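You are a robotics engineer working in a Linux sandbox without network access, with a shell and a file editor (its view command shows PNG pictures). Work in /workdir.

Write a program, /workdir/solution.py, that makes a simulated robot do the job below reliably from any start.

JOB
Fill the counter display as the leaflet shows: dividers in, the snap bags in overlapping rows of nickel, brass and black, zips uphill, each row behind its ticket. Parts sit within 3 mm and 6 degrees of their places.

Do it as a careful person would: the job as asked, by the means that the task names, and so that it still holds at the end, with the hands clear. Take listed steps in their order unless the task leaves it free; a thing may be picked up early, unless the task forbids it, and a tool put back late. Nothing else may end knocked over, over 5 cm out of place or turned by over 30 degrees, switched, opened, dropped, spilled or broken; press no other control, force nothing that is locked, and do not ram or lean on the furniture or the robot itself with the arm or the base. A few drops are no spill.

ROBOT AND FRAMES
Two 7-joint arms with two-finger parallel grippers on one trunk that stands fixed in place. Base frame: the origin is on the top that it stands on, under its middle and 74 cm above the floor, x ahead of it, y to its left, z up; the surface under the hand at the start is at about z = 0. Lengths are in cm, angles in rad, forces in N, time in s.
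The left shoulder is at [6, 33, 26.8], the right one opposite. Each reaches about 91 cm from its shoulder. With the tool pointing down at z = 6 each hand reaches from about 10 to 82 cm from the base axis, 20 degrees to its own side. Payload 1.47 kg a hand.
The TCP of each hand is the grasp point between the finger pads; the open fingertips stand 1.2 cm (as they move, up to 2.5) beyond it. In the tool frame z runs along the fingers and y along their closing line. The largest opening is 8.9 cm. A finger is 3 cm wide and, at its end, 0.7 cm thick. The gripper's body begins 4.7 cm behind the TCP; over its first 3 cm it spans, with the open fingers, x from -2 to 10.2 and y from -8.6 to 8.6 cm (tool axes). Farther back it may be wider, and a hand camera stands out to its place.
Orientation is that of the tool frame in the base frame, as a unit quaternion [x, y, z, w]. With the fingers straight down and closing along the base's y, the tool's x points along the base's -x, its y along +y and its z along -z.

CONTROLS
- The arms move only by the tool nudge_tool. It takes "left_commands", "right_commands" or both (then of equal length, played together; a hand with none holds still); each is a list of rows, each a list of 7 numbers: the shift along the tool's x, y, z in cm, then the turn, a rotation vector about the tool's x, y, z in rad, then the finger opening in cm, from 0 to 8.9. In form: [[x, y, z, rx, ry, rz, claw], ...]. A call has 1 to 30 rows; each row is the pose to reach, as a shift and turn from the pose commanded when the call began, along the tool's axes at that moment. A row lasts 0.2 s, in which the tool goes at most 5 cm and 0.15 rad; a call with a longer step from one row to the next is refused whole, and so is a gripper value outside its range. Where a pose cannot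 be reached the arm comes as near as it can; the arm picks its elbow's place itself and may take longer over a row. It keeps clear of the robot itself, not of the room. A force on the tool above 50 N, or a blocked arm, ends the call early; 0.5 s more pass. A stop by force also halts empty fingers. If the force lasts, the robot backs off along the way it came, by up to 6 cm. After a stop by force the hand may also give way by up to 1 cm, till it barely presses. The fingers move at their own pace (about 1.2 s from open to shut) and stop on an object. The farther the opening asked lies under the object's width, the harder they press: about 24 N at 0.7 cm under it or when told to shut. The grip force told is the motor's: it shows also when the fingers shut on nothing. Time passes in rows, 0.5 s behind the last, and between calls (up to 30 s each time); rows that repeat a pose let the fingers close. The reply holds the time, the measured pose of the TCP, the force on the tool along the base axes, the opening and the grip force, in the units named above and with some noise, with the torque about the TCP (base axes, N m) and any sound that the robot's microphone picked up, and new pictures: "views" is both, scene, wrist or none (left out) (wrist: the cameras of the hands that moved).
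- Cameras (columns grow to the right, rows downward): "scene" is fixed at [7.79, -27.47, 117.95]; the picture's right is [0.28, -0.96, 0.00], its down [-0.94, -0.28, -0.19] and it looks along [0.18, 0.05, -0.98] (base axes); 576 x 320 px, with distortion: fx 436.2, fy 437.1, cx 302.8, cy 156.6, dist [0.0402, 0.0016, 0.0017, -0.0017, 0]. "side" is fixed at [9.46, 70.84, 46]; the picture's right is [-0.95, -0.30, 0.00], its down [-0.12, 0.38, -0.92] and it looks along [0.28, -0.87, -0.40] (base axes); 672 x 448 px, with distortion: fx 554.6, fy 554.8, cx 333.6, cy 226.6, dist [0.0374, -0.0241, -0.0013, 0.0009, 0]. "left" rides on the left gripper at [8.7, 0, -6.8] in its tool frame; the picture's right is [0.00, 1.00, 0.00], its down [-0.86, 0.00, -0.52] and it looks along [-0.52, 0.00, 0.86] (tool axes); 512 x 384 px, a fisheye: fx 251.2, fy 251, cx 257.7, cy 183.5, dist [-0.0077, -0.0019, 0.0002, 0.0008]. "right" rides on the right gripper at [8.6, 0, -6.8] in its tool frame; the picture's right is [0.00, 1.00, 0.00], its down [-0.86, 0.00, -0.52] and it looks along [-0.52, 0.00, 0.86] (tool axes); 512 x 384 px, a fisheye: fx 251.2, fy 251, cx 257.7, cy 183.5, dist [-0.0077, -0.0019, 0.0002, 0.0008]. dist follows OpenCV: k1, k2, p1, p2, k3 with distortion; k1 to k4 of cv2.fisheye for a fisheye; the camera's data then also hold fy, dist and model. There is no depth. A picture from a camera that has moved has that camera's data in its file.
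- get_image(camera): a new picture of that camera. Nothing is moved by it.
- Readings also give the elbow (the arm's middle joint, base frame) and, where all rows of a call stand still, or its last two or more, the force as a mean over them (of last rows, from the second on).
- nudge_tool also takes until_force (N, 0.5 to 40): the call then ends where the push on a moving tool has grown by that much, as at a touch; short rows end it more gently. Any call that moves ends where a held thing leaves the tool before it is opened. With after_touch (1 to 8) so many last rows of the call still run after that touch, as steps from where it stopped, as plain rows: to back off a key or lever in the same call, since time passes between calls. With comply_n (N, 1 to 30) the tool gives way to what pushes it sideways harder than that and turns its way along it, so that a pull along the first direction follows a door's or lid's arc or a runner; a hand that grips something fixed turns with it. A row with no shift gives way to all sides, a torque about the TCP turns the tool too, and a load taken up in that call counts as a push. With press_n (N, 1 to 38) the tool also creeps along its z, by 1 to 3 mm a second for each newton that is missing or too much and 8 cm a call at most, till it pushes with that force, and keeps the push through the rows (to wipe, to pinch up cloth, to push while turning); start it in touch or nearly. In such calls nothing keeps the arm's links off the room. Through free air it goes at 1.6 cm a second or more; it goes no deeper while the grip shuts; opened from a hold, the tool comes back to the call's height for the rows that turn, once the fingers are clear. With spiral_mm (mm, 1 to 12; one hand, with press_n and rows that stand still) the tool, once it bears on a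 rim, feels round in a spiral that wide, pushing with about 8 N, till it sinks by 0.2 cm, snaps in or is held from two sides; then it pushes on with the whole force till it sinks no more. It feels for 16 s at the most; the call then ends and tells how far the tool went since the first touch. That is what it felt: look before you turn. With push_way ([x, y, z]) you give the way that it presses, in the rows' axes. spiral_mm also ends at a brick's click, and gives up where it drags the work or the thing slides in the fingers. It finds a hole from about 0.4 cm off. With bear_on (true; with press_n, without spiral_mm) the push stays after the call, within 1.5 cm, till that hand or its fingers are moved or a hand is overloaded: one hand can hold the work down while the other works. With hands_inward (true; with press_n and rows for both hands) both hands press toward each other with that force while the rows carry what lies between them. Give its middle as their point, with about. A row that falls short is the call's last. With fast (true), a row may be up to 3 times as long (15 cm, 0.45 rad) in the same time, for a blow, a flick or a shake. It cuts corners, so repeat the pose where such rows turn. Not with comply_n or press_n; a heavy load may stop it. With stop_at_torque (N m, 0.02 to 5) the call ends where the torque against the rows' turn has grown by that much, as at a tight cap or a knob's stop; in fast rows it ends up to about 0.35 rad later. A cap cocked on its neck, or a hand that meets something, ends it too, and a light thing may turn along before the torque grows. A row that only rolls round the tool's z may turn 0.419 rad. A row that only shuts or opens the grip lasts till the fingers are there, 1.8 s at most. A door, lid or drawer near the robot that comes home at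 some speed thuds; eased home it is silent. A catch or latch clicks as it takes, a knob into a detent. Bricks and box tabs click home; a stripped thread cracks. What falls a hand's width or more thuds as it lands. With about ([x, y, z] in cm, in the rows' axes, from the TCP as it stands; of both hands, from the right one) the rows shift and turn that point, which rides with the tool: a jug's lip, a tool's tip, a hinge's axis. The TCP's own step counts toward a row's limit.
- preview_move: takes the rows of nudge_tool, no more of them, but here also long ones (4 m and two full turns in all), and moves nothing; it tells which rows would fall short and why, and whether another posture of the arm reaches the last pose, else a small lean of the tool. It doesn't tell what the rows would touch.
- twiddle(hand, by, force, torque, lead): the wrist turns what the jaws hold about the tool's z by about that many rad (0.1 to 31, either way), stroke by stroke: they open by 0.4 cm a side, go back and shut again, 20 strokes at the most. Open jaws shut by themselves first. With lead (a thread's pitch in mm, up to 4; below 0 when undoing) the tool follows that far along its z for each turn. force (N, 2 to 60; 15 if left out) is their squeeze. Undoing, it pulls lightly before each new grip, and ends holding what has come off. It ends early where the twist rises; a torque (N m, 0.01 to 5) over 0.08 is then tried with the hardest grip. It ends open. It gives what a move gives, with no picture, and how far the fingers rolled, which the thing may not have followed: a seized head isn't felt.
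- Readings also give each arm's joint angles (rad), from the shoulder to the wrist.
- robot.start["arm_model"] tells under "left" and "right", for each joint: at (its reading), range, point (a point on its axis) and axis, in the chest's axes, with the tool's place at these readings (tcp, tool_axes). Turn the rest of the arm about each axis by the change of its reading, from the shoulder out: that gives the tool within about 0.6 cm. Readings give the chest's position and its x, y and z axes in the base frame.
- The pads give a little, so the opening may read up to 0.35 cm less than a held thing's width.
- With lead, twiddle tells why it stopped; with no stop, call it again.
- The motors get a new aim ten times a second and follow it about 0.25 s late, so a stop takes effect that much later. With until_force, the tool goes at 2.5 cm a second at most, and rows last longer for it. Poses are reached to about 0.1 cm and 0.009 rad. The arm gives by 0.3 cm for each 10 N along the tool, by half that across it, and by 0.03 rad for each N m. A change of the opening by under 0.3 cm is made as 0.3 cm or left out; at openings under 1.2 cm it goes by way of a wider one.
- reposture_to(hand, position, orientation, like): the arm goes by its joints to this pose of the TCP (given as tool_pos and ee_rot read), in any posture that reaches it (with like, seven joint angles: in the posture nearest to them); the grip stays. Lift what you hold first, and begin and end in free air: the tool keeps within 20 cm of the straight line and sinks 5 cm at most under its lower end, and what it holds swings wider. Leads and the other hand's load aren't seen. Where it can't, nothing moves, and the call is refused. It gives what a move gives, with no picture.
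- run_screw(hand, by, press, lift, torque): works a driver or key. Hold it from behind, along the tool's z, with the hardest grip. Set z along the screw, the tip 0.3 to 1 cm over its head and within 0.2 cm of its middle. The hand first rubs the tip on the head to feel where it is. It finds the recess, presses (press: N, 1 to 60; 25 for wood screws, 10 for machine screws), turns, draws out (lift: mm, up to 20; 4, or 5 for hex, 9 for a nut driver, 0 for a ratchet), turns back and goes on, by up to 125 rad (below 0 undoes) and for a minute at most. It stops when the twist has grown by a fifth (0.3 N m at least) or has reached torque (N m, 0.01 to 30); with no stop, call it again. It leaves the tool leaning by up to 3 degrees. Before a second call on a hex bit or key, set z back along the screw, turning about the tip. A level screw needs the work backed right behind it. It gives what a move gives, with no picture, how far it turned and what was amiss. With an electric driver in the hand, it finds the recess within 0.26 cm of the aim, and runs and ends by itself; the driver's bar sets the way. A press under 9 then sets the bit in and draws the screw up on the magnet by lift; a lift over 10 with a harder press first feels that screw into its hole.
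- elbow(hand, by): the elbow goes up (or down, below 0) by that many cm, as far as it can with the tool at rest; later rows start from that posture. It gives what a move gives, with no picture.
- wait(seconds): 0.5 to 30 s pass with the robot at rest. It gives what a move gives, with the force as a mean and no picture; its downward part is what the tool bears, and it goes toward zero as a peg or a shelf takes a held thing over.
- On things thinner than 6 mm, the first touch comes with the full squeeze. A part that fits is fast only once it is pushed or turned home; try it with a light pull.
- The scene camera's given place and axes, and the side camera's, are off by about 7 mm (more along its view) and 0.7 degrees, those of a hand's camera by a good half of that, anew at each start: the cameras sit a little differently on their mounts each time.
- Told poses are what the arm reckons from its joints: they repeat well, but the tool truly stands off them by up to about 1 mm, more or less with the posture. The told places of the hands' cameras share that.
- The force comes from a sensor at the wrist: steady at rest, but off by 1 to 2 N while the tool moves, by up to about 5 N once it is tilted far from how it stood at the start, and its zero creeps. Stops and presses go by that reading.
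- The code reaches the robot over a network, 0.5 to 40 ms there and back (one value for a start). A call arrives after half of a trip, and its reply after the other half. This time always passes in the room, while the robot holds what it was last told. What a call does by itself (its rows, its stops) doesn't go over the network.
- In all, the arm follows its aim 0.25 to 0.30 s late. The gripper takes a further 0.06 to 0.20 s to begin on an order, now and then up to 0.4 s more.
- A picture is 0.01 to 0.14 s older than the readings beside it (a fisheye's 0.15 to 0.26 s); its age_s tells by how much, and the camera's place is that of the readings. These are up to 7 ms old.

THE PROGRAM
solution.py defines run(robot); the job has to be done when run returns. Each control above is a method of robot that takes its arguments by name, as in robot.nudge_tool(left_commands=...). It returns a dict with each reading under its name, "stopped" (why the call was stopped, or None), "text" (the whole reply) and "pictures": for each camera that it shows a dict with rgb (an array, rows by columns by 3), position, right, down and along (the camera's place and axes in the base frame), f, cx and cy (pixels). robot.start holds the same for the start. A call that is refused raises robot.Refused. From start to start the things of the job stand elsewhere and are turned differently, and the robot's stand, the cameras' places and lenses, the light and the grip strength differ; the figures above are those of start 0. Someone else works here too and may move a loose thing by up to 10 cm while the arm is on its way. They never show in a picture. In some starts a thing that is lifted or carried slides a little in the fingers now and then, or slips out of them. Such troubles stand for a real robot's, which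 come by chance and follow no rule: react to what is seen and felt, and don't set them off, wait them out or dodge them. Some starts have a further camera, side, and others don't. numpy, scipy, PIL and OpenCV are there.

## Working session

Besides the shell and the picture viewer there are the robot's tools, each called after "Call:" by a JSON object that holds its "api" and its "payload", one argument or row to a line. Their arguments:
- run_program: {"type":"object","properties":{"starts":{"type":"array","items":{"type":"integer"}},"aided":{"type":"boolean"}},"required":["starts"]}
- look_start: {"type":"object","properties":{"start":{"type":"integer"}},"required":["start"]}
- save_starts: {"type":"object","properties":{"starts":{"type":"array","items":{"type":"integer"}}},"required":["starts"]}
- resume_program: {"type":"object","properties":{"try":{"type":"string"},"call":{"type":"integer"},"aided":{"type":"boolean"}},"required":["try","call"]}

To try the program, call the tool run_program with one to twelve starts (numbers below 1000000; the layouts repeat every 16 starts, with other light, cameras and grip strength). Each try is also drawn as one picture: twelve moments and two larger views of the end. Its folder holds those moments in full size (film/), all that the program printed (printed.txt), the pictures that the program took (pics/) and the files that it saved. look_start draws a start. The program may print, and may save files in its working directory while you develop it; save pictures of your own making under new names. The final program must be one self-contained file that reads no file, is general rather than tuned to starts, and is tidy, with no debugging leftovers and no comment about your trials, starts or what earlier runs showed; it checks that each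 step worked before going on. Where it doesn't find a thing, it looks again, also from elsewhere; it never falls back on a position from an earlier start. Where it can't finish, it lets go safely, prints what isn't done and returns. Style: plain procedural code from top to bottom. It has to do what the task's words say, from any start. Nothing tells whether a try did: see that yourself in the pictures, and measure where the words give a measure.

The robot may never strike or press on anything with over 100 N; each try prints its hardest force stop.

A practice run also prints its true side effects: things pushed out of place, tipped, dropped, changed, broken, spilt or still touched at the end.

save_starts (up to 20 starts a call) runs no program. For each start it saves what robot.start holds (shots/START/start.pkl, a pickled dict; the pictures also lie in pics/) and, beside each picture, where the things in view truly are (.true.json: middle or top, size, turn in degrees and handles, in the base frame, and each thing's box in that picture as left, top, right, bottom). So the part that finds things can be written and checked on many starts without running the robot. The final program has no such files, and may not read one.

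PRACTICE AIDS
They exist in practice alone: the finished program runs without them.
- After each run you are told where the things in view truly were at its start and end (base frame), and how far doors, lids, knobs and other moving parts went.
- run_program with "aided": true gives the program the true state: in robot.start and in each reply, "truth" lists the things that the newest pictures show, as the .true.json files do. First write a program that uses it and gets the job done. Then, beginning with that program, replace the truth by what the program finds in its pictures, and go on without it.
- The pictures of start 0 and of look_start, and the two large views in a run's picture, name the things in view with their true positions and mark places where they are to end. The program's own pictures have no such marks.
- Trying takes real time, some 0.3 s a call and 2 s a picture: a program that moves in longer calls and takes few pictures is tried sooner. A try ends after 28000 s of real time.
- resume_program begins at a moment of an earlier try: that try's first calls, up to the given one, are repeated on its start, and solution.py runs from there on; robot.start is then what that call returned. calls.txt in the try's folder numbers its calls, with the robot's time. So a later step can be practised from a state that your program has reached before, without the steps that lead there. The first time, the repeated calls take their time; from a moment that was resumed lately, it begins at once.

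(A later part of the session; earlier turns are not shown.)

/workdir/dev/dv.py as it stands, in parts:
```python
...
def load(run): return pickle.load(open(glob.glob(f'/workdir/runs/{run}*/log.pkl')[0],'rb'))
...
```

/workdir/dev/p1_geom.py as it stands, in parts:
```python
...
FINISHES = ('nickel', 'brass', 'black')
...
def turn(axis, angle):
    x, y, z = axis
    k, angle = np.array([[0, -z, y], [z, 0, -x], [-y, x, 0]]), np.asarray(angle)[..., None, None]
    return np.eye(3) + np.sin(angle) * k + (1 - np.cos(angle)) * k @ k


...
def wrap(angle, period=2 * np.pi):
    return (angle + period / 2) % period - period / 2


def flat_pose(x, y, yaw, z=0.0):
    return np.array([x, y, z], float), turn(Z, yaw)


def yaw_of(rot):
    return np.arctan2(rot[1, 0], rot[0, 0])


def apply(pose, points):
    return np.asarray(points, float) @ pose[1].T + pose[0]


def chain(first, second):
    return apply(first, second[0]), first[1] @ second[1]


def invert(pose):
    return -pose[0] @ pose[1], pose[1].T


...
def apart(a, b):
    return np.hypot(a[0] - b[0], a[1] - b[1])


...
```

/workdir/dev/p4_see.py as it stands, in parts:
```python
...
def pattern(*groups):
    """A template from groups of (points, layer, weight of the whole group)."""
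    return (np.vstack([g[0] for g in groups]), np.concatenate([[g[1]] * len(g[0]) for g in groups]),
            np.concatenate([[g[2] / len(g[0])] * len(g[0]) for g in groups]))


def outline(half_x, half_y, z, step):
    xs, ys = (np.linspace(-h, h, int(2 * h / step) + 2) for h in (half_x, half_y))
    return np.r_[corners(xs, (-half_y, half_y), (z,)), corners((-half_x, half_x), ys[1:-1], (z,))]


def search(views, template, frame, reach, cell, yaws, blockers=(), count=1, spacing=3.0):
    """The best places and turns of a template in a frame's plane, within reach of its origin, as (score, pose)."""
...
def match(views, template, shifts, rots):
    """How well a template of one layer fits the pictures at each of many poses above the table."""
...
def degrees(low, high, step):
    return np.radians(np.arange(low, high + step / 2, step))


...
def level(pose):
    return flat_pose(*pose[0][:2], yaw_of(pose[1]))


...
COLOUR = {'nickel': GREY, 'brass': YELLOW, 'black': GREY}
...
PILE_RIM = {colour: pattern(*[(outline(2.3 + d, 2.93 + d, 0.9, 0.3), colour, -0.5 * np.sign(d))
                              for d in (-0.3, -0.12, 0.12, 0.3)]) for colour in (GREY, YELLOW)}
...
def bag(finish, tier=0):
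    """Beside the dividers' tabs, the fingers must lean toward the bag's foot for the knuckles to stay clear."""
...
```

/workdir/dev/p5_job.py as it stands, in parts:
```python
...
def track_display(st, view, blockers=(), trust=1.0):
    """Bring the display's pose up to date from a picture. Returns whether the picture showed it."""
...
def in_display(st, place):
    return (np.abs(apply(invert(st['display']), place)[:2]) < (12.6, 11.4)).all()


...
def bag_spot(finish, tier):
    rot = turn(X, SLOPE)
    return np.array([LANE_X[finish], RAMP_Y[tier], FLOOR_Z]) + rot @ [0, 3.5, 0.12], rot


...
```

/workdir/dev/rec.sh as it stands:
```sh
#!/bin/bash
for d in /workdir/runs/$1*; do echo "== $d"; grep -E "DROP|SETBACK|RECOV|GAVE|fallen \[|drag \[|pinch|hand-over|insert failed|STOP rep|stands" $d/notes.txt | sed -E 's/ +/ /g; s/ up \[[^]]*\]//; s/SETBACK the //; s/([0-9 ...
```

```bash
cd /workdir; for s in 142 143 147; do echo "=== $s"; grep -E "DROP|stray l|pinch|SETBACK|RECOV|GAVE|drag|relay|STOP" runs/039_start$s/notes.txt | sed -E 's/ +/ /g' | cut -c1-170; done; cat dev/dv.py
```

```text
=== 142
[20|158] DROP nickel bag 1.0 0.8685875111332725 2 5
[20|162] SETBACK the nickel bag slipped out of the fingers
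[23|182] stray level 0.87 [ 35.41 -27.06 3.00] 150.0 [([36.1, -26.3, 3.8], -26.0, 21), ([36.8, 7.9, 0.9], -82.0, 1), ([24.1, -58.1, 0.9], -108.0, 1)]
[23|194] pinched 0.47 4.48 3.6 [-3.6, 1.3, 7.1]
[23|194] STOP nudge_tool stopped in row 3 (right hand): the held thing left the tool; the commanded pose is now the measured one
[23|195] SETBACK the nickel bag slipped out of the fingers
[26|207] stray level 0.86 [ 35.27 -27.05 3.00] 153.0 [([35.9, -26.2, 3.8], -24.0, 25), ([36.8, 7.9, 0.9], -82.0, 1), ([24.1, -58.1, 0.9], -108.0, 1)]
[26|220] pinch missed 0.52 4.44 [-1.7, -0.4, 6.6]
[26|224] SETBACK the fingers missed the nickel bag
[29|234] stray level 0.79 [ 35.16 -27.52 3.80] 167.0 [([35.5, -26.8, 3.7], -7.0, 20), ([36.8, 7.9, 0.9], -82.0, 1), ([24.1, -58.1, 0.9], -108.0, 1)]
[29|242] pinched 0.00 4.55 6.5 [-0.4, 0.1, 2.6]
[29|242] STOP nudge_tool stopped in row 3 (right hand): the held thing left the tool; the commanded pose is now the measured one
[29|243] SETBACK the nickel bag slipped out of the fingers
[32|258] stray level 0.81 [ 35.03 -27.77 3.00] 164.0 [([35.6, -26.9, 3.7], -11.0, 22), ([36.8, 7.9, 0.9], -82.0, 1), ([24.1, -58.1, 0.9], -108.0, 1)]
[32|271] pinched 0.50 4.55 6.8 [-6.8, 1.0, 9.4]
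[32|271] STOP nudge_tool stopped in row 4 (right hand): the held thing left the tool; the commanded pose is now the measured one
[32|272] SETBACK the nickel bag slipped out of the fingers
[35|284] stray level 0.78 [ 34.90 -28.09 3.00] 166.0 [([35.4, -27.1, 3.8], -11.0, 26), ([36.8, 7.9, 0.9], -82.0, 1), ([24.1, -58.1, 0.9], -108.0, 1)]
[35|295] pinched 0.39 4.48 6.6 [-9.4, 2.5, 11.3]
[40|345] RECOVERED nickel bag 6
[47|401] SETBACK something is in the way of the black bag
[50|429] stray level 0.95 [23.76 11.77 0.20] 87.0 [([24.8, 11.8, 0.9], -91.0, 1), ([45.0, 19.4, 0.9], -87.0, 1), ([22.7, -49.0, 0.9], -99.0, 1)]
[52|449] STOP nudge_tool stopped in row 3 (right hand): the held thing left the tool; the commanded pose is now the measured one
[52|450] SETBACK the black bag slipped out of the fingers
[55|462] stray level 0.96 [23.60 11.70 0.60] 87.0 [([24.7, 11.8, 0.9], -92.0, 1), ([45.0, 19.4, 0.9], -87.0, 1), ([22.7, -49.0, 0.9], -99.0, 1)]
[57|484] STOP reposture_to stopped (right hand): the held thing left the tool; the commanded pose is now the measured one
[57|486] SETBACK the black bag slipped out of the fingers
[60|497] stray level 0.96 [44.07 19.48 0.60] 90.0 [([24.0, 9.7, 0.9], -129.0, 1), ([45.0, 19.4, 0.9], -87.0, 1), ([22.7, -49.0, 0.9], -99.0, 1)]
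[61|512] drag [6.50 0.00 0.00] [ 0.00 0.00 -0.60] [-0.4, 0.5, 0.2]
[61|517] dragged [ 6.43 0.03 -1.65] [-3.8, 1.3, 5.7]
[66|557] SETBACK something is in the way of the black bag
[69|580] stray level 0.97 [ 21.80 -49.09 0.20] 80.0 [([24.0, 9.7, 0.9], -129.0, 1), ([36.9, 18.6, 0.9], -92.0, 1), ([22.8, -49.1, 0.9], -99.0, 1)]
[72|610] SETBACK something is in the way of the black bag
[75|637] stray level 0.97 [ 21.73 -49.11 0.20] 80.0 [([24.0, 9.7, 0.9], -129.0, 1), ([36.9, 18.6, 0.9], -92.0, 1), ([22.7, -49.2, 0.9], -100.0, 1)]
[78|664] SETBACK something is in the way of the black bag
[81|688] stray level 0.97 [ 21.54 -49.23 0.20] 80.0 [([24.0, 9.7, 0.9], -129.0, 1), ([36.9, 18.6, 0.9], -92.0, 1), ([22.6, -49.2, 0.9], -101.0, 1)]
[82|702] drag [ 6.01 -2.49 0.00] [ 0.03 -0.02 0.06] [-0.9, 0.6, 1.4]
[82|706] dragged [ 6.01 -2.48 -0.01] [-2.7, 1.0, 6.7]
[86|747] SETBACK something is in the way of the black bag
[89|769] stray level 0.93 [ 27.02 -51.40 0.60] 77.0 [([24.0, 9.7, 0.9], -129.0, 1), ([36.9, 18.6, 0.9], -92.0, 1), ([28.0, -51.5, 0.9], -102.0, 1)]
[93|806] SETBACK something is in the way of the black bag
[93|816] GAVE UP no black bag can be found and brought to its place
[104|917] DROP black bag 0.4 0.8328396230948529 2 5
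[104|921] SETBACK the black bag slipped out of the fingers
[107|933] stray level 0.98 [37.81 1.19 0.20] 100.0 [([24.0, 9.7, 0.9], -129.0, 1), ([38.7, 1.5, 0.9], -79.0, 1), ([28.1, -51.6, 0.9], -102.0, 1)]
[111|971] RECOVERED black bag 1
[115|992] stray level 0.67 [ 35.78 -28.59 3.00] -3.0 [([35.9, -27.5, 3.4], -3.0, 3), ([35.8, -12.1, 3.2], -86.0, 22), ([30.0, -12.2, 3.2], -86.0, 22)]
[115|1000] pinch missed 1.79 5.99 [-0.7, 0.6, 1.4]
[115|1002] SETBACK the fingers missed the nickel bag
[118|1015] stray level 0.67 [ 35.88 -28.49 3.40] -3.0 [([35.9, -27.5, 3.4], -2.0, 4), ([35.8, -12.1, 3.2], -86.0, 22), ([30.0, -12.2, 3.2], -86.0, 22)]
[118|1023] pinch missed 1.43 4.37 [-1.2, 0.9, 5.2]
[118|1026] SETBACK the fingers missed the nickel bag
[121|1039] stray level 0.68 [ 35.78 -28.49 3.40] -3.0 [([35.9, -27.6, 3.5], -5.0, 18), ([35.8, -12.1, 3.2], -86.0, 22), ([30.0, -12.2, 3.2], -86.0, 22)]
[121|1050] pinch missed 1.39 4.44 [-0.8, 0.1, 6.0]
[121|1054] SETBACK the fingers missed the nickel bag
[124|1064] stray level 0.64 [ 35.78 -28.49 3.40] -3.0 [([35.7, -27.6, 3.5], -9.0, 29), ([35.8, -12.1, 3.2], -86.0, 22), ([30.0, -12.2, 3.2], -86.0, 22)]
[124|1073] pinch missed 1.36 4.33 [-1.6, 0.3, 7.2]
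[124|1076] SETBACK the fingers missed the nickel bag
[127|1088] stray level 0.66 [ 35.68 -28.59 3.40] 3.0 [([35.7, -27.6, 3.5], -9.0, 29), ([35.8, -12.1, 3.2], -86.0, 22), ([30.0, -12.2, 3.2], -86.0, 22)]
[127|1097] pinch missed 1.37 4.37 [0.1, 0.2, 7.3]
[127|1100] SETBACK the fingers missed the nickel bag
[130|1112] stray level 0.67 [ 36.18 -28.59 3.40] 0.0 [([35.9, -27.6, 3.4], -2.0, 6), ([35.8, -12.1, 3.2], -86.0, 22), ([30.0, -12.2, 3.2], -86.0, 22)]
[130|1121] pinch missed 1.40 4.37 [-1.5, 0.5, 4.8]
[130|1124] SETBACK the fingers missed the nickel bag
[133|1137] stray level 0.65 [ 35.68 -28.69 3.00] 3.0 [([35.7, -27.6, 3.5], -9.0, 29), ([35.8, -12.1, 3.2], -86.0, 22), ([30.0, -12.2, 3.2], -86.0, 22)]
[133|1147] pinch missed 1.77 5.96 [-0.8, 0.5, 2.2]
[133|1148] SETBACK the fingers missed the nickel bag
[136|1159] stray level 0.64 [ 35.78 -28.59 3.40] 0.0 [([35.7, -27.6, 3.5], -9.0, 29), ([35.8, -12.1, 3.2], -86.0, 22), ([30.0, -12.2, 3.2], -86.0, 22)]
[136|1168] pinch missed 1.38 4.33 [-2.5, -1.6, 7.3]
[136|1171] SETBACK the fingers missed the nickel bag
[139|1183] stray level 0.66 [ 35.78 -28.49 3.40] -3.0 [([35.7, -27.6, 3.5], -8.0, 28), ([35.8, -12.1, 3.2], -86.0, 22), ([30.0, -12.2, 3.2], -86.0, 22)]
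[139|1194] pinch missed 1.39 4.37 [-3.3, 2.0, 6.2]
[139|1198] SETBACK the fingers missed the nickel bag
[142|1209] stray level 0.63 [ 35.68 -28.69 3.40] 3.0 [([35.8, -27.6, 3.5], -8.0, 28), ([35.8, -12.1, 3.2], -86.0, 22), ([30.0, -12.2, 3.2], -86.0, 22)]
[142|1218] pinch missed 1.35 4.4 [-1.5, 1.4, 6.2]
[142|1221] SETBACK the fingers missed the nickel bag
[142|1221] GAVE UP no nickel bag can be found and brought to its place
[150|1271] stray level 0.95 [23.15 10.41 0.60] 50.0 [([24.0, 9.7, 0.9], -129.0, 1), ([31.3, -29.2, 3.2], -86.0, 22), ([28.1, -51.6, 0.9], -102.0, 1)]
[152|1288] DROP black bag 0.0 1.4874030312489164 3 6
[152|1291] SETBACK the black bag slipped out of the fingers
[155|1306] stray level 0.97 [27.64 6.18 0.60] 53.0 [([28.4, 5.5, 0.9], -127.0, 1), ([31.3, -29.2, 3.2], -86.0, 22), ([28.1, -51.6, 0.9], -102.0, 1)]
[162|1354] RECOVERED black bag 1
=== 143
[20|165] DROP nickel bag 0.8 0.8605196038512894 1 4
[20|168] SETBACK the nickel bag slipped out of the fingers
[23|182] stray level 0.91 [ 37.11 -19.98 3.00] 16.0 [([36.9, -19.3, 3.2], -165.0, 158), ([46.9, 9.4, 0.9], -81.0, 1), ([20.0, -57.3, 0.9], -75.0, 1)]
[23|194] pinch missed 0.00 4.23 [0.2, -0.2, 0.5]
[23|197] SETBACK the fingers missed the nickel bag
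[26|208] stray level 0.88 [ 37.02 -20.06 3.00] 13.0 [([36.9, -19.3, 3.2], -165.0, 158), ([46.9, 9.4, 0.9], -81.0, 1), ([20.0, -57.3, 0.9], -75.0, 1)]
[26|216] pinch missed 0.00 4.23 [0.1, -0.4, 0.3]
[26|218] SETBACK the fingers missed the nickel bag
[29|231] stray level 0.92 [ 37.12 -20.05 3.00] 16.0 [([36.9, -19.3, 3.2], -165.0, 158), ([46.9, 9.4, 0.9], -81.0, 1), ([20.0, -57.3, 0.9], -75.0, 1)]
[29|242] pinch missed 0.00 4.23 [-0.1, 0.0, 0.5]
[29|245] SETBACK the fingers missed the nickel bag
[32|255] stray level 0.91 [ 37.02 -20.03 3.00] 13.0 [([36.9, -19.3, 3.2], -165.0, 158), ([46.9, 9.4, 0.9], -81.0, 1), ([20.0, -57.3, 0.9], -75.0, 1)]
[32|263] pinch missed 0.00 4.23 [0.0, 0.0, 0.5]
[32|266] SETBACK the fingers missed the nickel bag
[35|279] stray level 0.92 [ 37.12 -20.01 3.00] 16.0 [([36.9, -19.3, 3.2], -165.0, 158), ([46.9, 9.4, 0.9], -81.0, 1), ([20.0, -57.3, 0.9], -75.0, 1)]
[35|289] pinch missed 0.00 4.23 [0.0, -0.1, 0.5]
[35|292] SETBACK the fingers missed the nickel bag
[38|303] stray level 0.89 [ 37.02 -19.99 3.00] 13.0 [([36.9, -19.3, 3.2], -165.0, 158), ([46.9, 9.4, 0.9], -81.0, 1), ([20.0, -57.3, 0.9], -75.0, 1)]
[38|310] pinch missed 0.00 4.23 [-0.2, -0.1, 0.8]
[38|313] SETBACK the fingers missed the nickel bag
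[41|326] stray level 0.92 [ 37.18 -19.96 3.00] 16.0 [([36.9, -19.3, 3.2], -165.0, 158), ([46.9, 9.4, 0.9], -81.0, 1), ([20.0, -57.3, 0.9], -75.0, 1)]
[41|333] pinch missed 0.00 4.23 [0.0, -0.3, 1.1]
[41|336] SETBACK the fingers missed the nickel bag
[44|349] stray level 0.93 [ 37.16 -20.06 3.00] 16.0 [([36.9, -19.3, 3.2], -165.0, 158), ([46.9, 9.4, 0.9], -81.0, 1), ([20.0, -57.3, 0.9], -75.0, 1)]
[44|359] pinch missed 0.00 4.23 [0.0, 0.1, 0.4]
[44|362] SETBACK the fingers missed the nickel bag
[47|373] stray level 0.90 [ 37.06 -20.05 3.00] 13.0 [([36.9, -19.3, 3.2], -165.0, 158), ([46.9, 9.4, 0.9], -81.0, 1), ([20.0, -57.3, 0.9], -75.0, 1)]
[47|384] pinch missed 0.00 4.23 [-0.3, -0.2, 0.5]
[47|387] SETBACK the fingers missed the nickel bag
[47|387] GAVE UP no nickel bag can be found and brought to its place
[54|429] stray level 0.85 [ 34.68 -13.45 2.20] 23.0 [([15.5, 16.8, 0.9], -96.0, 1), ([34.6, -13.0, 3.6], 16.0, 23), ([24.8, -41.4, 0.9], -89.0, 1)]
[54|441] pinch missed 0.00 4.27 [0.2, -0.2, 1.4]
[54|444] SETBACK the fingers missed the brass bag
[57|454] stray level 0.81 [ 35.04 -14.04 2.20] 20.0 [([15.5, 16.8, 0.9], -96.0, 1), ([35.1, -13.8, 3.2], 14.0, 23), ([24.8, -41.4, 0.9], -89.0, 1)]
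[57|464] pinch missed 0.00 4.27 [0.0, -0.1, 0.1]
[57|467] SETBACK the fingers missed the brass bag
[60|477] stray level 0.82 [ 34.97 -14.01 1.80] 23.0 [([15.5, 16.8, 0.9], -96.0, 1), ([35.1, -13.8, 3.2], 14.0, 22), ([24.8, -41.4, 0.9], -89.0, 1)]
[60|485] pinch missed 0.00 4.27 [-0.3, -0.2, 0.1]
[60|488] SETBACK the fingers missed the brass bag
[63|501] stray level 0.81 [ 35.10 -14.02 2.20] 20.0 [([15.5, 16.8, 0.9], -96.0, 1), ([35.1, -13.8, 3.2], 14.0, 22), ([24.8, -41.4, 0.9], -89.0, 1)]
[63|511] pinch missed 0.00 4.27 [-0.1, -0.1, 0.1]
[63|514] SETBACK the fingers missed the brass bag
[66|524] stray level 0.73 [ 35.80 -14.19 2.60] 110.0 [([15.5, 16.8, 0.9], -96.0, 1), ([35.1, -13.8, 3.2], 14.0, 22), ([24.8, -41.4, 0.9], -89.0, 1)]
[66|531] pinch missed 2.02 5.98 [0.5, 0.3, 0.3]
[66|533] SETBACK the fingers missed the brass bag
[69|545] stray level 0.85 [ 35.20 -14.39 2.20] 20.0 [([15.5, 16.8, 0.9], -96.0, 1), ([35.1, -13.6, 3.3], 14.0, 15), ([24.8, -41.4, 0.9], -89.0, 1)]
[69|552] pinch missed 0.00 4.27 [0.1, 0.1, 0.0]
[69|555] SETBACK the fingers missed the brass bag
[72|568] stray level 0.83 [ 35.20 -14.39 2.20] 20.0 [([15.5, 16.8, 0.9], -96.0, 1), ([35.1, -13.6, 3.3], 14.0, 15), ([24.8, -41.4, 0.9], -89.0, 1)]
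[72|578] pinch missed 0.00 4.27 [0.1, 0.3, -0.1]
[72|581] SETBACK the fingers missed the brass bag
[75|591] stray level 0.85 [ 35.29 -14.35 2.60] 17.0 [([15.5, 16.8, 0.9], -96.0, 1), ([35.1, -13.6, 3.3], 14.0, 15), ([24.8, -41.4, 0.9], -89.0, 1)]
[75|602] pinch missed 0.00 4.27 [-0.4, 0.5, -0.1]
[75|605] SETBACK the fingers missed the brass bag
[78|615] stray level 0.84 [ 35.26 -14.26 2.60] 20.0 [([15.5, 16.8, 0.9], -96.0, 1), ([35.1, -13.6, 3.3], 14.0, 15), ([24.8, -41.4, 0.9], -89.0, 1)]
[78|622] pinch missed 0.00 4.27 [-0.4, 0.3, -0.5]
[78|625] SETBACK the fingers missed the brass bag
[78|625] GAVE UP no brass bag can be found and brought to its place
[84|684] DROP nickel bag 1.0 0.5212732957111911 2 6
[84|688] SETBACK the nickel bag slipped out of the fingers
[87|704] stray level 0.93 [ 37.61 -22.32 3.80] 17.0 [([37.3, -21.4, 3.5], -159.0, 172), ([31.6, -28.1, 3.5], -48.0, 15), ([20.0, -57.3, 0.9], -75.0, 1)]
[87|713] pinch missed 0.00 4.27 [-0.4, 0.2, -0.2]
[87|716] SETBACK the fingers missed the nickel bag
[90|729] stray level 0.93 [ 37.61 -22.32 3.80] 17.0 [([37.3, -21.4, 3.5], -159.0, 172), ([31.6, -28.1, 3.5], -48.0, 15), ([20.0, -57.3, 0.9], -75.0, 1)]
[90|739] pinch missed 0.00 4.27 [-0.5, 0.6, -0.4]
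[90|742] SETBACK the fingers missed the nickel bag
[93|752] stray level 0.90 [ 37.61 -22.32 3.80] 17.0 [([37.3, -21.4, 3.5], -159.0, 172), ([31.6, -28.1, 3.5], -48.0, 15), ([20.0, -57.3, 0.9], -75.0, 1)]
[93|762] pinch missed 0.00 4.27 [-0.5, 0.3, -0.8]
[93|765] SETBACK the fingers missed the nickel bag
[96|775] stray level 0.91 [ 37.52 -22.35 3.80] 17.0 [([37.3, -21.4, 3.5], -159.0, 172), ([31.6, -28.1, 3.5], -48.0, 15), ([20.0, -57.3, 0.9], -75.0, 1)]
[96|785] pinch missed 0.00 4.27 [-0.4, 0.5, -0.5]
[96|788] SETBACK the fingers missed the nickel bag
[99|798] stray level 0.91 [ 37.59 -22.29 3.80] 17.0 [([37.3, -21.4, 3.5], -159.0, 172), ([31.6, -28.1, 3.5], -48.0, 15), ([20.0, -57.3, 0.9], -75.0, 1)]
[99|806] pinch missed 0.00 4.27 [-0.6, 0.3, -0.4]
[99|809] SETBACK the fingers missed the nickel bag
[102|821] stray level 0.93 [ 37.62 -22.27 3.80] 17.0 [([37.3, -21.4, 3.5], -159.0, 172), ([31.6, -28.1, 3.5], -48.0, 15), ([20.0, -57.3, 0.9], -75.0, 1)]
[102|829] pinch missed 0.00 4.23 [-0.4, 0.3, -0.5]
[102|832] SETBACK the fingers missed the nickel bag
[105|845] stray level 0.93 [ 37.55 -22.28 3.80] 17.0 [([37.3, -21.4, 3.5], -159.0, 172), ([31.6, -28.1, 3.5], -48.0, 15), ([20.0, -57.3, 0.9], -75.0, 1)]
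[105|853] pinch missed 0.00 4.23 [-0.6, 0.5, -0.7]
[105|856] SETBACK the fingers missed the nickel bag
[108|868] stray level 0.92 [ 37.61 -22.36 3.80] 17.0 [([37.3, -21.4, 3.5], -159.0, 172), ([31.6, -28.1, 3.5], -48.0, 15), ([20.0, -57.3, 0.9], -75.0, 1)]
[108|876] pinch missed 0.00 4.23 [-0.9, 0.4, -0.4]
[108|879] SETBACK the fingers missed the nickel bag
[111|892] stray level 0.92 [ 37.61 -22.36 3.80] 17.0 [([37.3, -21.4, 3.5], -159.0, 172), ([31.6, -28.1, 3.5], -48.0, 15), ([20.0, -57.3, 0.9], -75.0, 1)]
[111|902] pinch missed 0.00 4.23 [-0.9, 0.5, -1.1]
[111|906] SETBACK the fingers missed the nickel bag
[111|906] GAVE UP no nickel bag can be found and brought to its place
[114|937] SETBACK something is in the way of the brass bag
[117|967] stray level 0.93 [ 23.68 -41.40 0.60] 93.0 [([15.5, 16.8, 0.9], -96.0, 1), ([35.1, -13.8, 3.2], 14.0, 23), ([24.7, -41.4, 0.9], -90.0, 1)]
[120|996] SETBACK something is in the way of the brass bag
[123|1026] stray level 0.93 [ 23.70 -41.35 0.60] 90.0 [([15.5, 16.8, 0.9], -96.0, 1), ([35.1, -13.8, 3.2], 14.0, 23), ([24.7, -41.4, 0.9], -90.0, 1)]
[126|1055] SETBACK something is in the way of the brass bag
[129|1085] stray level 0.94 [ 23.68 -41.36 0.60] 93.0 [([15.5, 16.8, 0.9], -96.0, 1), ([35.1, -13.8, 3.2], 14.0, 23), ([24.8, -41.4, 0.9], -91.0, 1)]
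[130|1103] drag [ 2.49 -6.01 0.00] [ 0.00 -0.01 0.04] [-1.0, 0.7, -1.1]
[130|1108] dragged [ 2.50 -6.00 -0.05] [-1.7, 2.1, 5.5]
[133|1136] SETBACK something is in the way of the brass bag
[136|1163] stray level 0.92 [ 26.24 -47.33 0.60] 93.0 [([15.5, 16.8, 0.9], -96.0, 1), ([35.1, -13.8, 3.2], 14.0, 23), ([27.2, -47.3, 0.9], -91.0, 1)]
[139|1189] SETBACK something is in the way of the brass bag
[142|1217] stray level 0.92 [ 26.27 -47.29 0.60] 93.0 [([15.5, 16.8, 0.9], -96.0, 1), ([35.1, -13.8, 3.2], 14.0, 23), ([27.2, -47.3, 0.9], -91.0, 1)]
[145|1243] SETBACK something is in the way of the brass bag
[148|1269] stray level 0.93 [ 26.25 -47.34 0.20] 93.0 [([15.5, 16.8, 0.9], -96.0, 1), ([35.1, -13.8, 3.2], 14.0, 23), ([27.2, -47.2, 0.9], -90.0, 1)]
[149|1286] drag [0.00 6.50 0.00] [ 0.01 -0.05 0.02] [-0.8, 0.7, 0.3]
[149|1291] dragged [ 0.09 6.39 -0.03] [-0.6, -2.3, 6.8]
[152|1320] SETBACK something is in the way of the brass bag
[155|1348] stray level 0.92 [ 26.08 -40.88 0.60] 93.0 [([15.5, 16.8, 0.9], -96.0, 1), ([35.1, -13.8, 3.2], 14.0, 23), ([27.3, -40.9, 0.9], -90.0, 1)]
[158|1377] SETBACK something is in the way of the brass bag
[158|1388] GAVE UP no brass bag can be found and brought to its place
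[160|1412] DROP black bag 1.0 0.43470441370707663 2 6
[160|1416] SETBACK the black bag slipped out of the fingers
[163|1427] stray level 0.64 [ 37.88 -22.49 3.80] 17.0 [([42.9, -11.7, 3.2], 14.0, 21), ([36.8, -19.1, 4.9], 116.0, 25), ([19.2, -50.7, 0.9], -122.0, 1)]
[163|1438] pinch missed 0.00 4.27 [-0.5, 0.2, -0.5]
[163|1441] SETBACK the fingers missed the black bag
[166|1451] stray level 0.64 [ 37.81 -22.50 3.80] 17.0 [([42.9, -11.7, 3.2], 14.0, 21), ([36.8, -18.8, 4.8], 123.0, 26), ([19.2, -50.7, 0.9], -122.0, 1)]
[166|1459] pinch missed 0.00 4.27 [-0.5, 0.3, -1.0]
[166|1462] SETBACK the fingers missed the black bag
[169|1475] stray level 0.68 [ 37.85 -22.55 3.80] 17.0 [([42.9, -11.7, 3.2], 14.0, 21), ([36.8, -18.7, 4.8], 124.0, 26), ([19.2, -50.7, 0.9], -122.0, 1)]
[169|1485] pinch missed 0.00 4.27 [-0.3, 0.3, -0.9]
[169|1488] SETBACK the fingers missed the black bag
[172|1498] stray level 0.62 [ 37.79 -22.47 3.80] 17.0 [([42.9, -11.7, 3.2], 14.0, 21), ([36.8, -18.7, 4.8], 124.0, 26), ([19.2, -50.7, 0.9], -122.0, 1)]
[172|1506] pinch missed 0.00 4.27 [-0.3, 0.4, -1.0]
[172|1509] SETBACK the fingers missed the black bag
[175|1522] stray level 0.68 [ 37.79 -22.43 3.80] 17.0 [([42.9, -11.7, 3.2], 14.0, 21), ([36.8, -18.6, 4.8], 126.0, 26), ([19.2, -50.7, 0.9], -122.0, 1)]
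[175|1530] pinch missed 0.00 4.27 [-0.4, 0.3, -0.8]
[175|1532] SETBACK the fingers missed the black bag
[178|1545] stray level 0.68 [ 37.79 -22.43 3.80] 17.0 [([42.9, -11.7, 3.2], 14.0, 21), ([36.8, -18.6, 4.8], 126.0, 26), ([19.2, -50.7, 0.9], -122.0, 1)]
[178|1553] pinch missed 0.00 4.27 [-0.7, 0.5, -0.8]
[178|1556] SETBACK the fingers missed the black bag
[181|1568] stray level 0.69 [ 37.79 -22.43 3.80] 17.0 [([42.9, -11.7, 3.2], 14.0, 21), ([36.8, -18.6, 4.8], 126.0, 26), ([19.2, -50.7, 0.9], -122.0, 1)]
[181|1578] pinch missed 0.00 4.27 [-0.6, 0.2, -0.9]
[181|1581] SETBACK the fingers missed the black bag
[184|1591] stray level 0.65 [ 37.79 -22.38 3.80] 17.0 [([42.9, -11.7, 3.2], 14.0, 21), ([36.8, -18.6, 4.8], 126.0, 26), ([19.2, -50.7, 0.9], -122.0, 1)]
[184|1599] pinch missed 0.00 4.27 [-0.3, 0.3, -0.9]
[184|1602] SETBACK the fingers missed the black bag
[187|1615] stray level 0.67 [ 37.83 -22.47 3.80] 17.0 [([42.9, -11.7, 3.2], 14.0, 21), ([36.8, -18.6, 4.8], 126.0, 26), ([19.2, -50.7, 0.9], -122.0, 1)]
[187|1625] pinch missed 0.00 4.27 [-0.3, 0.7, -0.9]
[187|1628] SETBACK the fingers missed the black bag
[187|1628] GAVE UP no black bag can be found and brought to its place
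=== 147
[18|145] DROP nickel bag 0.8 0.8390310504289763 2 5
[18|149] SETBACK the nickel bag slipped out of the fingers
[21|164] stray level 0.62 [12.66 55.38 2.60] 80.0 [([19.0, 75.0, 0.9], -78.0, 1), ([11.8, 56.6, 0.9], 11.0, 1), ([5.1, 20.9, 0.9], 91.0, 1)]
[21|175] pinch missed 0.00 4.28 [0.5, -0.1, -0.2]
[21|178] SETBACK the fingers missed the nickel bag
[24|188] stray level 0.98 [12.04 55.64 0.60] 7.0 [([19.0, 75.0, 0.9], -78.0, 1), ([11.8, 56.6, 0.9], 11.0, 1), ([5.1, 20.9, 0.9], 91.0, 1)]
[28|223] RECOVERED nickel bag 2
[30|245] DROP brass bag 0.4 0.9554655040009753 3 6
[30|249] SETBACK the brass bag slipped out of the fingers
[33|260] stray level 0.96 [16.60 78.81 0.60] 100.0 [([17.5, 79.1, 1.0], -79.0, 3), ([34.1, 74.3, 0.9], -97.0, 1), ([19.8, 35.7, 0.9], -95.0, 1)]
[35|280] SETBACK the fingers missed the brass bag
[37|295] SETBACK the fingers missed the brass bag
[38|308] drag [6.01 2.49 0.00] [-0.01 -0.02 0.02] [0.7, 0.1, 1.2]
[38|313] dragged [ 5.96 2.53 -0.04] [-1.2, -0.5, 6.1]
[42|344] RECOVERED brass bag 4
[47|410] drag [-4.60 -4.60 0.00] [-0.01 0.02 0.02] [0.7, 0.5, 1.1]
[47|415] dragged [-4.57 -4.57 -0.06] [1.9, 2.1, 7.5]
[66|606] DROP brass bag 1.0 0.3582225854514726 3 7
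[66|610] SETBACK the brass bag slipped out of the fingers
[97|719] GAVE UP no brass bag can be found and brought to its place
import pickle,sys,glob,os,time
for f in ('p1_geom','p2_arm','p3_cam','p4_see','p5_job'):
    if os.path.exists(f'/workdir/dev/{f}.py'): exec(compile(open(f'/workdir/dev/{f}.py').read(),f,'exec'))
def note(*a): print(*a)
def truth_error(*a): return ""
truth_in_display=truth_held=truth_error
from cam import save,tile,up
np.set_printoptions(suppress=True,linewidth=200,precision=3)
def load(run): return pickle.load(open(glob.glob(f'/workdir/runs/{run}*/log.pkl')[0],'rb'))
def rect(view,pose,xr,yr,res):
    a=np.arange(xr[0],xr[1],res); b=np.arange(yr[1],yr[0],-res)
    P=apply(pose,np.stack(np.broadcast_arrays(a[None,:],b[:,None],0.0),-1))
    m=project(view,P).astype(np.float32)
    return cv2.remap(view['rgb'],m[...,0],m[...,1],cv2.INTER_CUBIC)
def label(im,t,col=(255,255,0)):
    im=np.ascontiguousarray(im).copy(); cv2.putText(im,str(t),(3,12),0,0.4,col,1); return im
```

```bash
cd /workdir
cat > dev/t60.py <<'E'
from dv import *
import re
for s in (139,141,142,143,144,140,147):
    L=load('039_start%d'%s); N=open(glob.glob('/workdir/runs/039_start%d/notes.txt'%s)[0]).read().split('\n')
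    last=None; fin=None
    for l in N:
        m=re.search(r'DROP (\w+)|the (\w+) bag',l)
        if m: fin=m.group(1) or m.group(2)
        m=re.match(r'\[(\d+)\|\d+\]\s+stray level \S+ \[([^\]]*)\] (\S+)',l)
        if not m: continue
        k=int(m.group(1)); p=np.array(m.group(2).split(),float); D=L[k]['display']
        if not in_display({'display':D},p): continue
        if last is not None and np.linalg.norm(p[:2]-last[:2])<0.7: continue
        last=p
        views=[{a:b for a,b in L[j]['view'].items() if a!='layers'} for j in (k-2,k-1,k)]
        T=min([t for t in L[k]['truth'] if 'snap bag' in t['name']],key=lambda t:apart(t['centre'],p)); fin=T['name'].split()[0]
        TD=[t for t in L[k]['truth'] if t['name']=='counter display'][0]; TDp=flat_pose(*TD['centre'][:2],np.radians(TD['yaw']))
        st={'display':D,'done':[],'stand':[]}; note=lambda *a:None
        import dv; dv.note=note; track_display(st,views[0]); D=st['display']
        local=apply(invert(D),p)
        spot=min([bag_spot(f,t) for f in FINISHES for t in range(3)],key=lambda q:apart(q[0]+0.5*Y,local))
        E=chain(D,spot); out=[]
        for pat,cell in ((PILE_RIM[COLOUR[fin]],0.1),(bag(fin)['pattern'],0.1)):
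            sc,pose=search(views,pat,E,(1.6,2.6),cell,degrees(-24,24,2))[0]; d=chain(invert(E),pose)
            out.append('%.2f %s %3.0f'%(sc,d[0][:2].round(2),np.degrees(yaw_of(d[1]))))
        tl=apply(invert(TDp),T['centre'])
        print(s,k,fin,' | '.join(out),'|| true dx %.2f dy %.2f z %.1f yaw %d tilt %d'%(tl[0]-spot[0][0],tl[1]-spot[0][1]-0.6,tl[2],(T['yaw']-TD['yaw']+180)%360-180,T['tilt']),'lvl z',p[2])
E
cd dev; python3 t60.py
```

```text
139 29 black 0.42 [-1.   0.2]  -2 | 0.76 [-0.8  0.4]  -0 || true dx -1.04 dy 0.43 z 3.2 yaw 0 tilt 22 lvl z 2.2
139 62 brass 0.26 [-0.1  1.6]  24 | 0.62 [0.2 1.9]  24 || true dx 0.85 dy 1.48 z 3.8 yaw -60 tilt 24 lvl z 3.0
139 77 brass 0.30 [-1.1  2.4]  22 | 0.62 [-1.   2.6]  24 || true dx 0.11 dy 2.24 z 3.8 yaw -70 tilt 10 lvl z 3.4
139 80 brass 0.33 [-1.6 -2. ] -18 | 0.67 [-1.6 -2.1] -22 || true dx -1.58 dy -1.98 z 4.2 yaw -35 tilt 12 lvl z 3.8
139 147 black 0.34 [0.1 0.7]  24 | 0.60 [0.1 1.1]  24 || true dx -0.84 dy 1.17 z 3.4 yaw 29 tilt 22 lvl z 2.2
139 150 black 0.37 [-0.8  0.7]  16 | 0.65 [-1.1  0.8]  24 || true dx -1.33 dy 1.04 z 3.4 yaw 16 tilt 22 lvl z 2.6
139 153 black 0.42 [-1.   0.6]  10 | 0.65 [-1.   0.7]  18 || true dx -1.32 dy 0.94 z 3.4 yaw 12 tilt 22 lvl z 3.0
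141 32 black 0.37 [1.2 0.1]  -4 | 0.58 [1.6 0.3]  -6 || true dx 1.27 dy 0.43 z 3.2 yaw 0 tilt 23 lvl z 3.0
141 109 brass 0.35 [ 0.1 -0.6] -24 | 0.71 [ 0.1 -0.8] -22 || true dx 0.98 dy -1.07 z 3.4 yaw -44 tilt 6 lvl z 2.6
142 23 nickel 0.28 [-0.4 -0.5] -10 | 0.61 [-0.7 -0.3] -24 || true dx -2.14 dy -0.31 z 3.8 yaw 60 tilt 21 lvl z 3.0
142 32 nickel 0.39 [ 0.3 -0.9] -14 | 0.69 [ 0.4 -0.7]  -8 || true dx -1.58 dy -0.85 z 3.7 yaw 75 tilt 22 lvl z 3.0
142 115 nickel 0.35 [ 0.8 -0.4]  -8 | 0.53 [ 0.9 -0.3]  -4 || true dx -0.96 dy -0.59 z 3.4 yaw 83 tilt 3 lvl z 3.0
143 23 nickel 0.57 [0.5 0.6]   2 | 0.96 [0.4 0.4]  -2 || true dx 0.58 dy 0.42 z 3.2 yaw -179 tilt 158 lvl z 3.0
143 54 brass 0.54 [-0.2  1.5]  -0 | 0.88 [-0.1  1.4]   2 || true dx -0.13 dy 1.25 z 3.6 yaw 2 tilt 23 lvl z 2.2
143 63 brass 0.46 [0.1 0.6]   0 | 0.86 [0.2 0.8]   0 || true dx 0.17 dy 0.36 z 3.2 yaw 0 tilt 22 lvl z 2.2
143 66 brass 0.53 [0.1 0.7]   2 | 0.85 [0.2 0.8]   4 || true dx 0.17 dy 0.36 z 3.2 yaw 0 tilt 22 lvl z 2.6
143 87 nickel 0.41 [ 0.6 -1.5]   6 | 0.75 [ 0.3 -1.6]   2 || true dx 0.46 dy -1.72 z 3.5 yaw -173 tilt 172 lvl z 3.8
144 30 brass 0.52 [0.7 0.8]   2 | 0.84 [0.6 0.8]   8 || true dx 0.77 dy 0.45 z 3.2 yaw 0 tilt 21 lvl z 1.8
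140 69 brass 0.13 [ 0.1 -2.6]   2 | 0.14 [ 0.4 -2.6] -10 || true dx 0.15 dy 0.52 z 3.2 yaw 0 tilt 21 lvl z 5.8
```

```bash
cd /workdir/dev; python3 - <<'E'
s=open('t60.py').read()
a=s.index("        for pat,cell in"); b=s.index("        tl=apply")
s=s[:a]+'''        for dz in (0,0.7):
            sc,pose=search(views,PILE_RIM[COLOUR[fin]],chain(E,(dz*Z,np.eye(3))),(3,3),0.1,degrees(-90,87,3))[0]; d=chain(invert(E),pose)
            out.append('%.2f %s %3.0f'%(sc,d[0][:2].round(1),np.degrees(yaw_of(d[1]))))
        c=COLOUR[fin]; dice=np.random.default_rng(0)
        pat=pattern(*[(outline(2.3 + d, 2.93 + d, 0, 0.6), c, -0.5 * np.sign(d)) for d in (-0.7, -0.2, 0.2, 0.6)])
        n=1500; sh=p+dice.normal(size=(n,3))*0.8; ro=Rotation.from_rotvec(dice.normal(size=(n,3))*[.25,.25,0]).as_matrix()@turn(Z,dice.uniform(0,np.pi,n)); sc=match(views,pat,sh,ro)
        for keep,size in zip(np.geomspace(300,30,60).astype(int),np.geomspace(0.5,0.06,60)):
            o=np.argsort(-sc)[:keep]; sh,ro,sc=sh[o],ro[o],sc[o]
            stp=dice.normal(size=(keep,6))*size*(dice.random((keep,6))<0.5); t=sh+stp[:,:3],ro@Rotation.from_rotvec(stp[:,3:]/2.5).as_matrix(); nw=match(views,pat,*t); b=nw>sc
            sh[b],ro[b],sc[b]=t[0][b],t[1][b],nw[b]
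        i=np.argmax(sc); d=chain(invert(level(D)),(sh[i],ro[i]))
        out.append('%.2f %s z%.1f yaw %3.0f tilt %2.0f n%s'%(sc[i],(d[0]-apply(spot,0.9*Z))[:2].round(1),d[0][2],np.degrees(wrap(yaw_of(d[1]),np.pi)),np.degrees(np.arccos(abs(d[1][2,2]))),d[1][:2,2].round(1)))
'''+s[b:]
open('t61.py','w').write(s)
E
time python3 t61.py | cut -c1-200
```

```text
139 29 black 0.51 [-1.4 -0.4] -87 | 0.50 [-1.5  0. ] -90 | 0.63 [-0.8  0.5] z2.3 yaw  -1 tilt  8 n[-0.1 -0.1] || true dx -1.04 dy 0.43 z 3.2 yaw 0 tilt 22 lvl z 2.2
139 62 brass 0.54 [0.1 2.5] -60 | 0.42 [0.1 2.6] -63 | 0.77 [0.  2.2] z3.3 yaw -59 tilt 26 n[-0.  -0.4] || true dx 0.85 dy 1.48 z 3.8 yaw -60 tilt 24 lvl z 3.0
139 77 brass 0.46 [-0.9  3. ] -63 | 0.29 [-0.6  3. ] -54 | 0.75 [-1.   3.1] z3.3 yaw -63 tilt 18 n[-0.1  0.3] || true dx 0.11 dy 2.24 z 3.8 yaw -70 tilt 10 lvl z 3.4
139 80 brass 0.33 [-1.6 -2. ] -18 | 0.41 [-1.8 -1.7] -27 | 0.75 [-2.1 -1.9] z4.1 yaw -33 tilt 14 n[ 0.2 -0.2] || true dx -1.58 dy -1.98 z 4.2 yaw -35 tilt 12 lvl z 3.8
139 147 black 0.40 [-0.1  0.7]  30 | 0.40 [0.2 1.1]  33 | 0.58 [0.4 0.4] z3.4 yaw  28 tilt 38 n[ 0.3 -0.5] || true dx -0.84 dy 1.17 z 3.4 yaw 29 tilt 22 lvl z 2.2
139 150 black 0.38 [-1.6 -0.1]  87 | 0.36 [-1.6  0.5] -90 | 0.51 [-0.9  0.6] z3.2 yaw  18 tilt 27 n[ 0.1 -0.4] || true dx -1.33 dy 1.04 z 3.4 yaw 16 tilt 22 lvl z 2.6
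139 153 black 0.41 [-1.4 -0.1] -78 | 0.36 [-1.5  0.4] -87 | 0.56 [-0.9  0.4] z3.1 yaw  13 tilt 31 n[ 0.1 -0.5] || true dx -1.32 dy 0.94 z 3.4 yaw 12 tilt 22 lvl z 3.0
141 32 black 0.46 [ 1.8 -0.5]  87 | 0.44 [ 1.8 -0.2]  87 | 0.65 [ 1.7 -0.5] z3.2 yaw -89 tilt 30 n[-0.1 -0.5] || true dx 1.27 dy 0.43 z 3.2 yaw 0 tilt 23 lvl z 3.0
141 109 brass 0.45 [ 0.3 -1. ] -45 | 0.44 [ 0.5 -0.5] -42 | 0.76 [ 0.1 -0.9] z3.1 yaw -44 tilt 22 n[-0.4  0.1] || true dx 0.98 dy -1.07 z 3.4 yaw -44 tilt 6 lvl z 2.6
142 23 nickel 0.35 [-0.9  0.2]  48 | 0.36 [-1.2  0.6]  45 | 0.73 [-1.3  0.2] z3.5 yaw  58 tilt 11 n[0.2 0.1] || true dx -2.14 dy -0.31 z 3.8 yaw 60 tilt 21 lvl z 3.0
142 32 nickel 0.38 [ 0.3 -0.9] -15 | 0.38 [-1.8  0.2] -15 | 0.70 [-0.2 -0.4] z4.1 yaw  75 tilt 21 n[0.3 0.1] || true dx -1.58 dy -0.85 z 3.7 yaw 75 tilt 22 lvl z 3.0
142 115 nickel 0.37 [0.3 0.4]  81 | 0.34 [ 0.9 -0.1]  -6 | 0.55 [0.2 0.2] z3.4 yaw  82 tilt 12 n[0.1 0.2] || true dx -0.96 dy -0.59 z 3.4 yaw 83 tilt 3 lvl z 3.0
143 23 nickel 0.57 [0.5 0.6]   3 | 0.59 [0.7 0.6]  -3 | 0.84 [0.6 0.5] z3.2 yaw   1 tilt 17 n[ 0.  -0.3] || true dx 0.58 dy 0.42 z 3.2 yaw -179 tilt 158 lvl z 3.0
143 54 brass 0.54 [-0.2  1.5]  -0 | 0.38 [0.  1.8]  -3 | 0.79 [-0.2  1.3] z3.0 yaw  -4 tilt 30 n[-0.2 -0.4] || true dx -0.13 dy 1.25 z 3.6 yaw 2 tilt 23 lvl z 2.2
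143 63 brass 0.46 [0.1 0.6]   0 | 0.41 [0.1 1.3]  -3 | 0.74 [0.  0.6] z2.4 yaw  -2 tilt 26 n[-0.1 -0.4] || true dx 0.17 dy 0.36 z 3.2 yaw 0 tilt 22 lvl z 2.2
143 66 brass 0.52 [0.1 0.7]   3 | 0.38 [0.1 1.3]   6 | 0.78 [0.1 0.5] z2.5 yaw   2 tilt 24 n[ 0.1 -0.4] || true dx 0.17 dy 0.36 z 3.2 yaw 0 tilt 22 lvl z 2.6
143 87 nickel 0.41 [ 0.6 -1.5]   6 | 0.38 [ 0.6 -1.3]   6 | 0.78 [ 0.7 -1.8] z4.3 yaw   5 tilt 12 n[ 0.2 -0.1] || true dx 0.46 dy -1.72 z 3.5 yaw -173 tilt 172 lvl z 3.8
144 30 brass 0.52 [0.7 0.8]   3 | 0.39 [0.6 1.1]   3 | 0.76 [0.7 0.6] z2.5 yaw  -4 tilt 26 n[-0.2 -0.4] || true dx 0.77 dy 0.45 z 3.2 yaw 0 tilt 21 lvl z 1.8
140 69 brass 0.14 [ 0.1 -2.8]   3 | 0.16 [ 0.1 -2.6]  -3 | 0.15 [0.3 0.9] z6.3 yaw -19 tilt 75 n[0.3 0.9] || true dx 0.15 dy 0.52 z 3.2 yaw 0 tilt 21 lvl z 5.8
real	0m12.828s
user	0m12.641s
sys	0m0.349s
```

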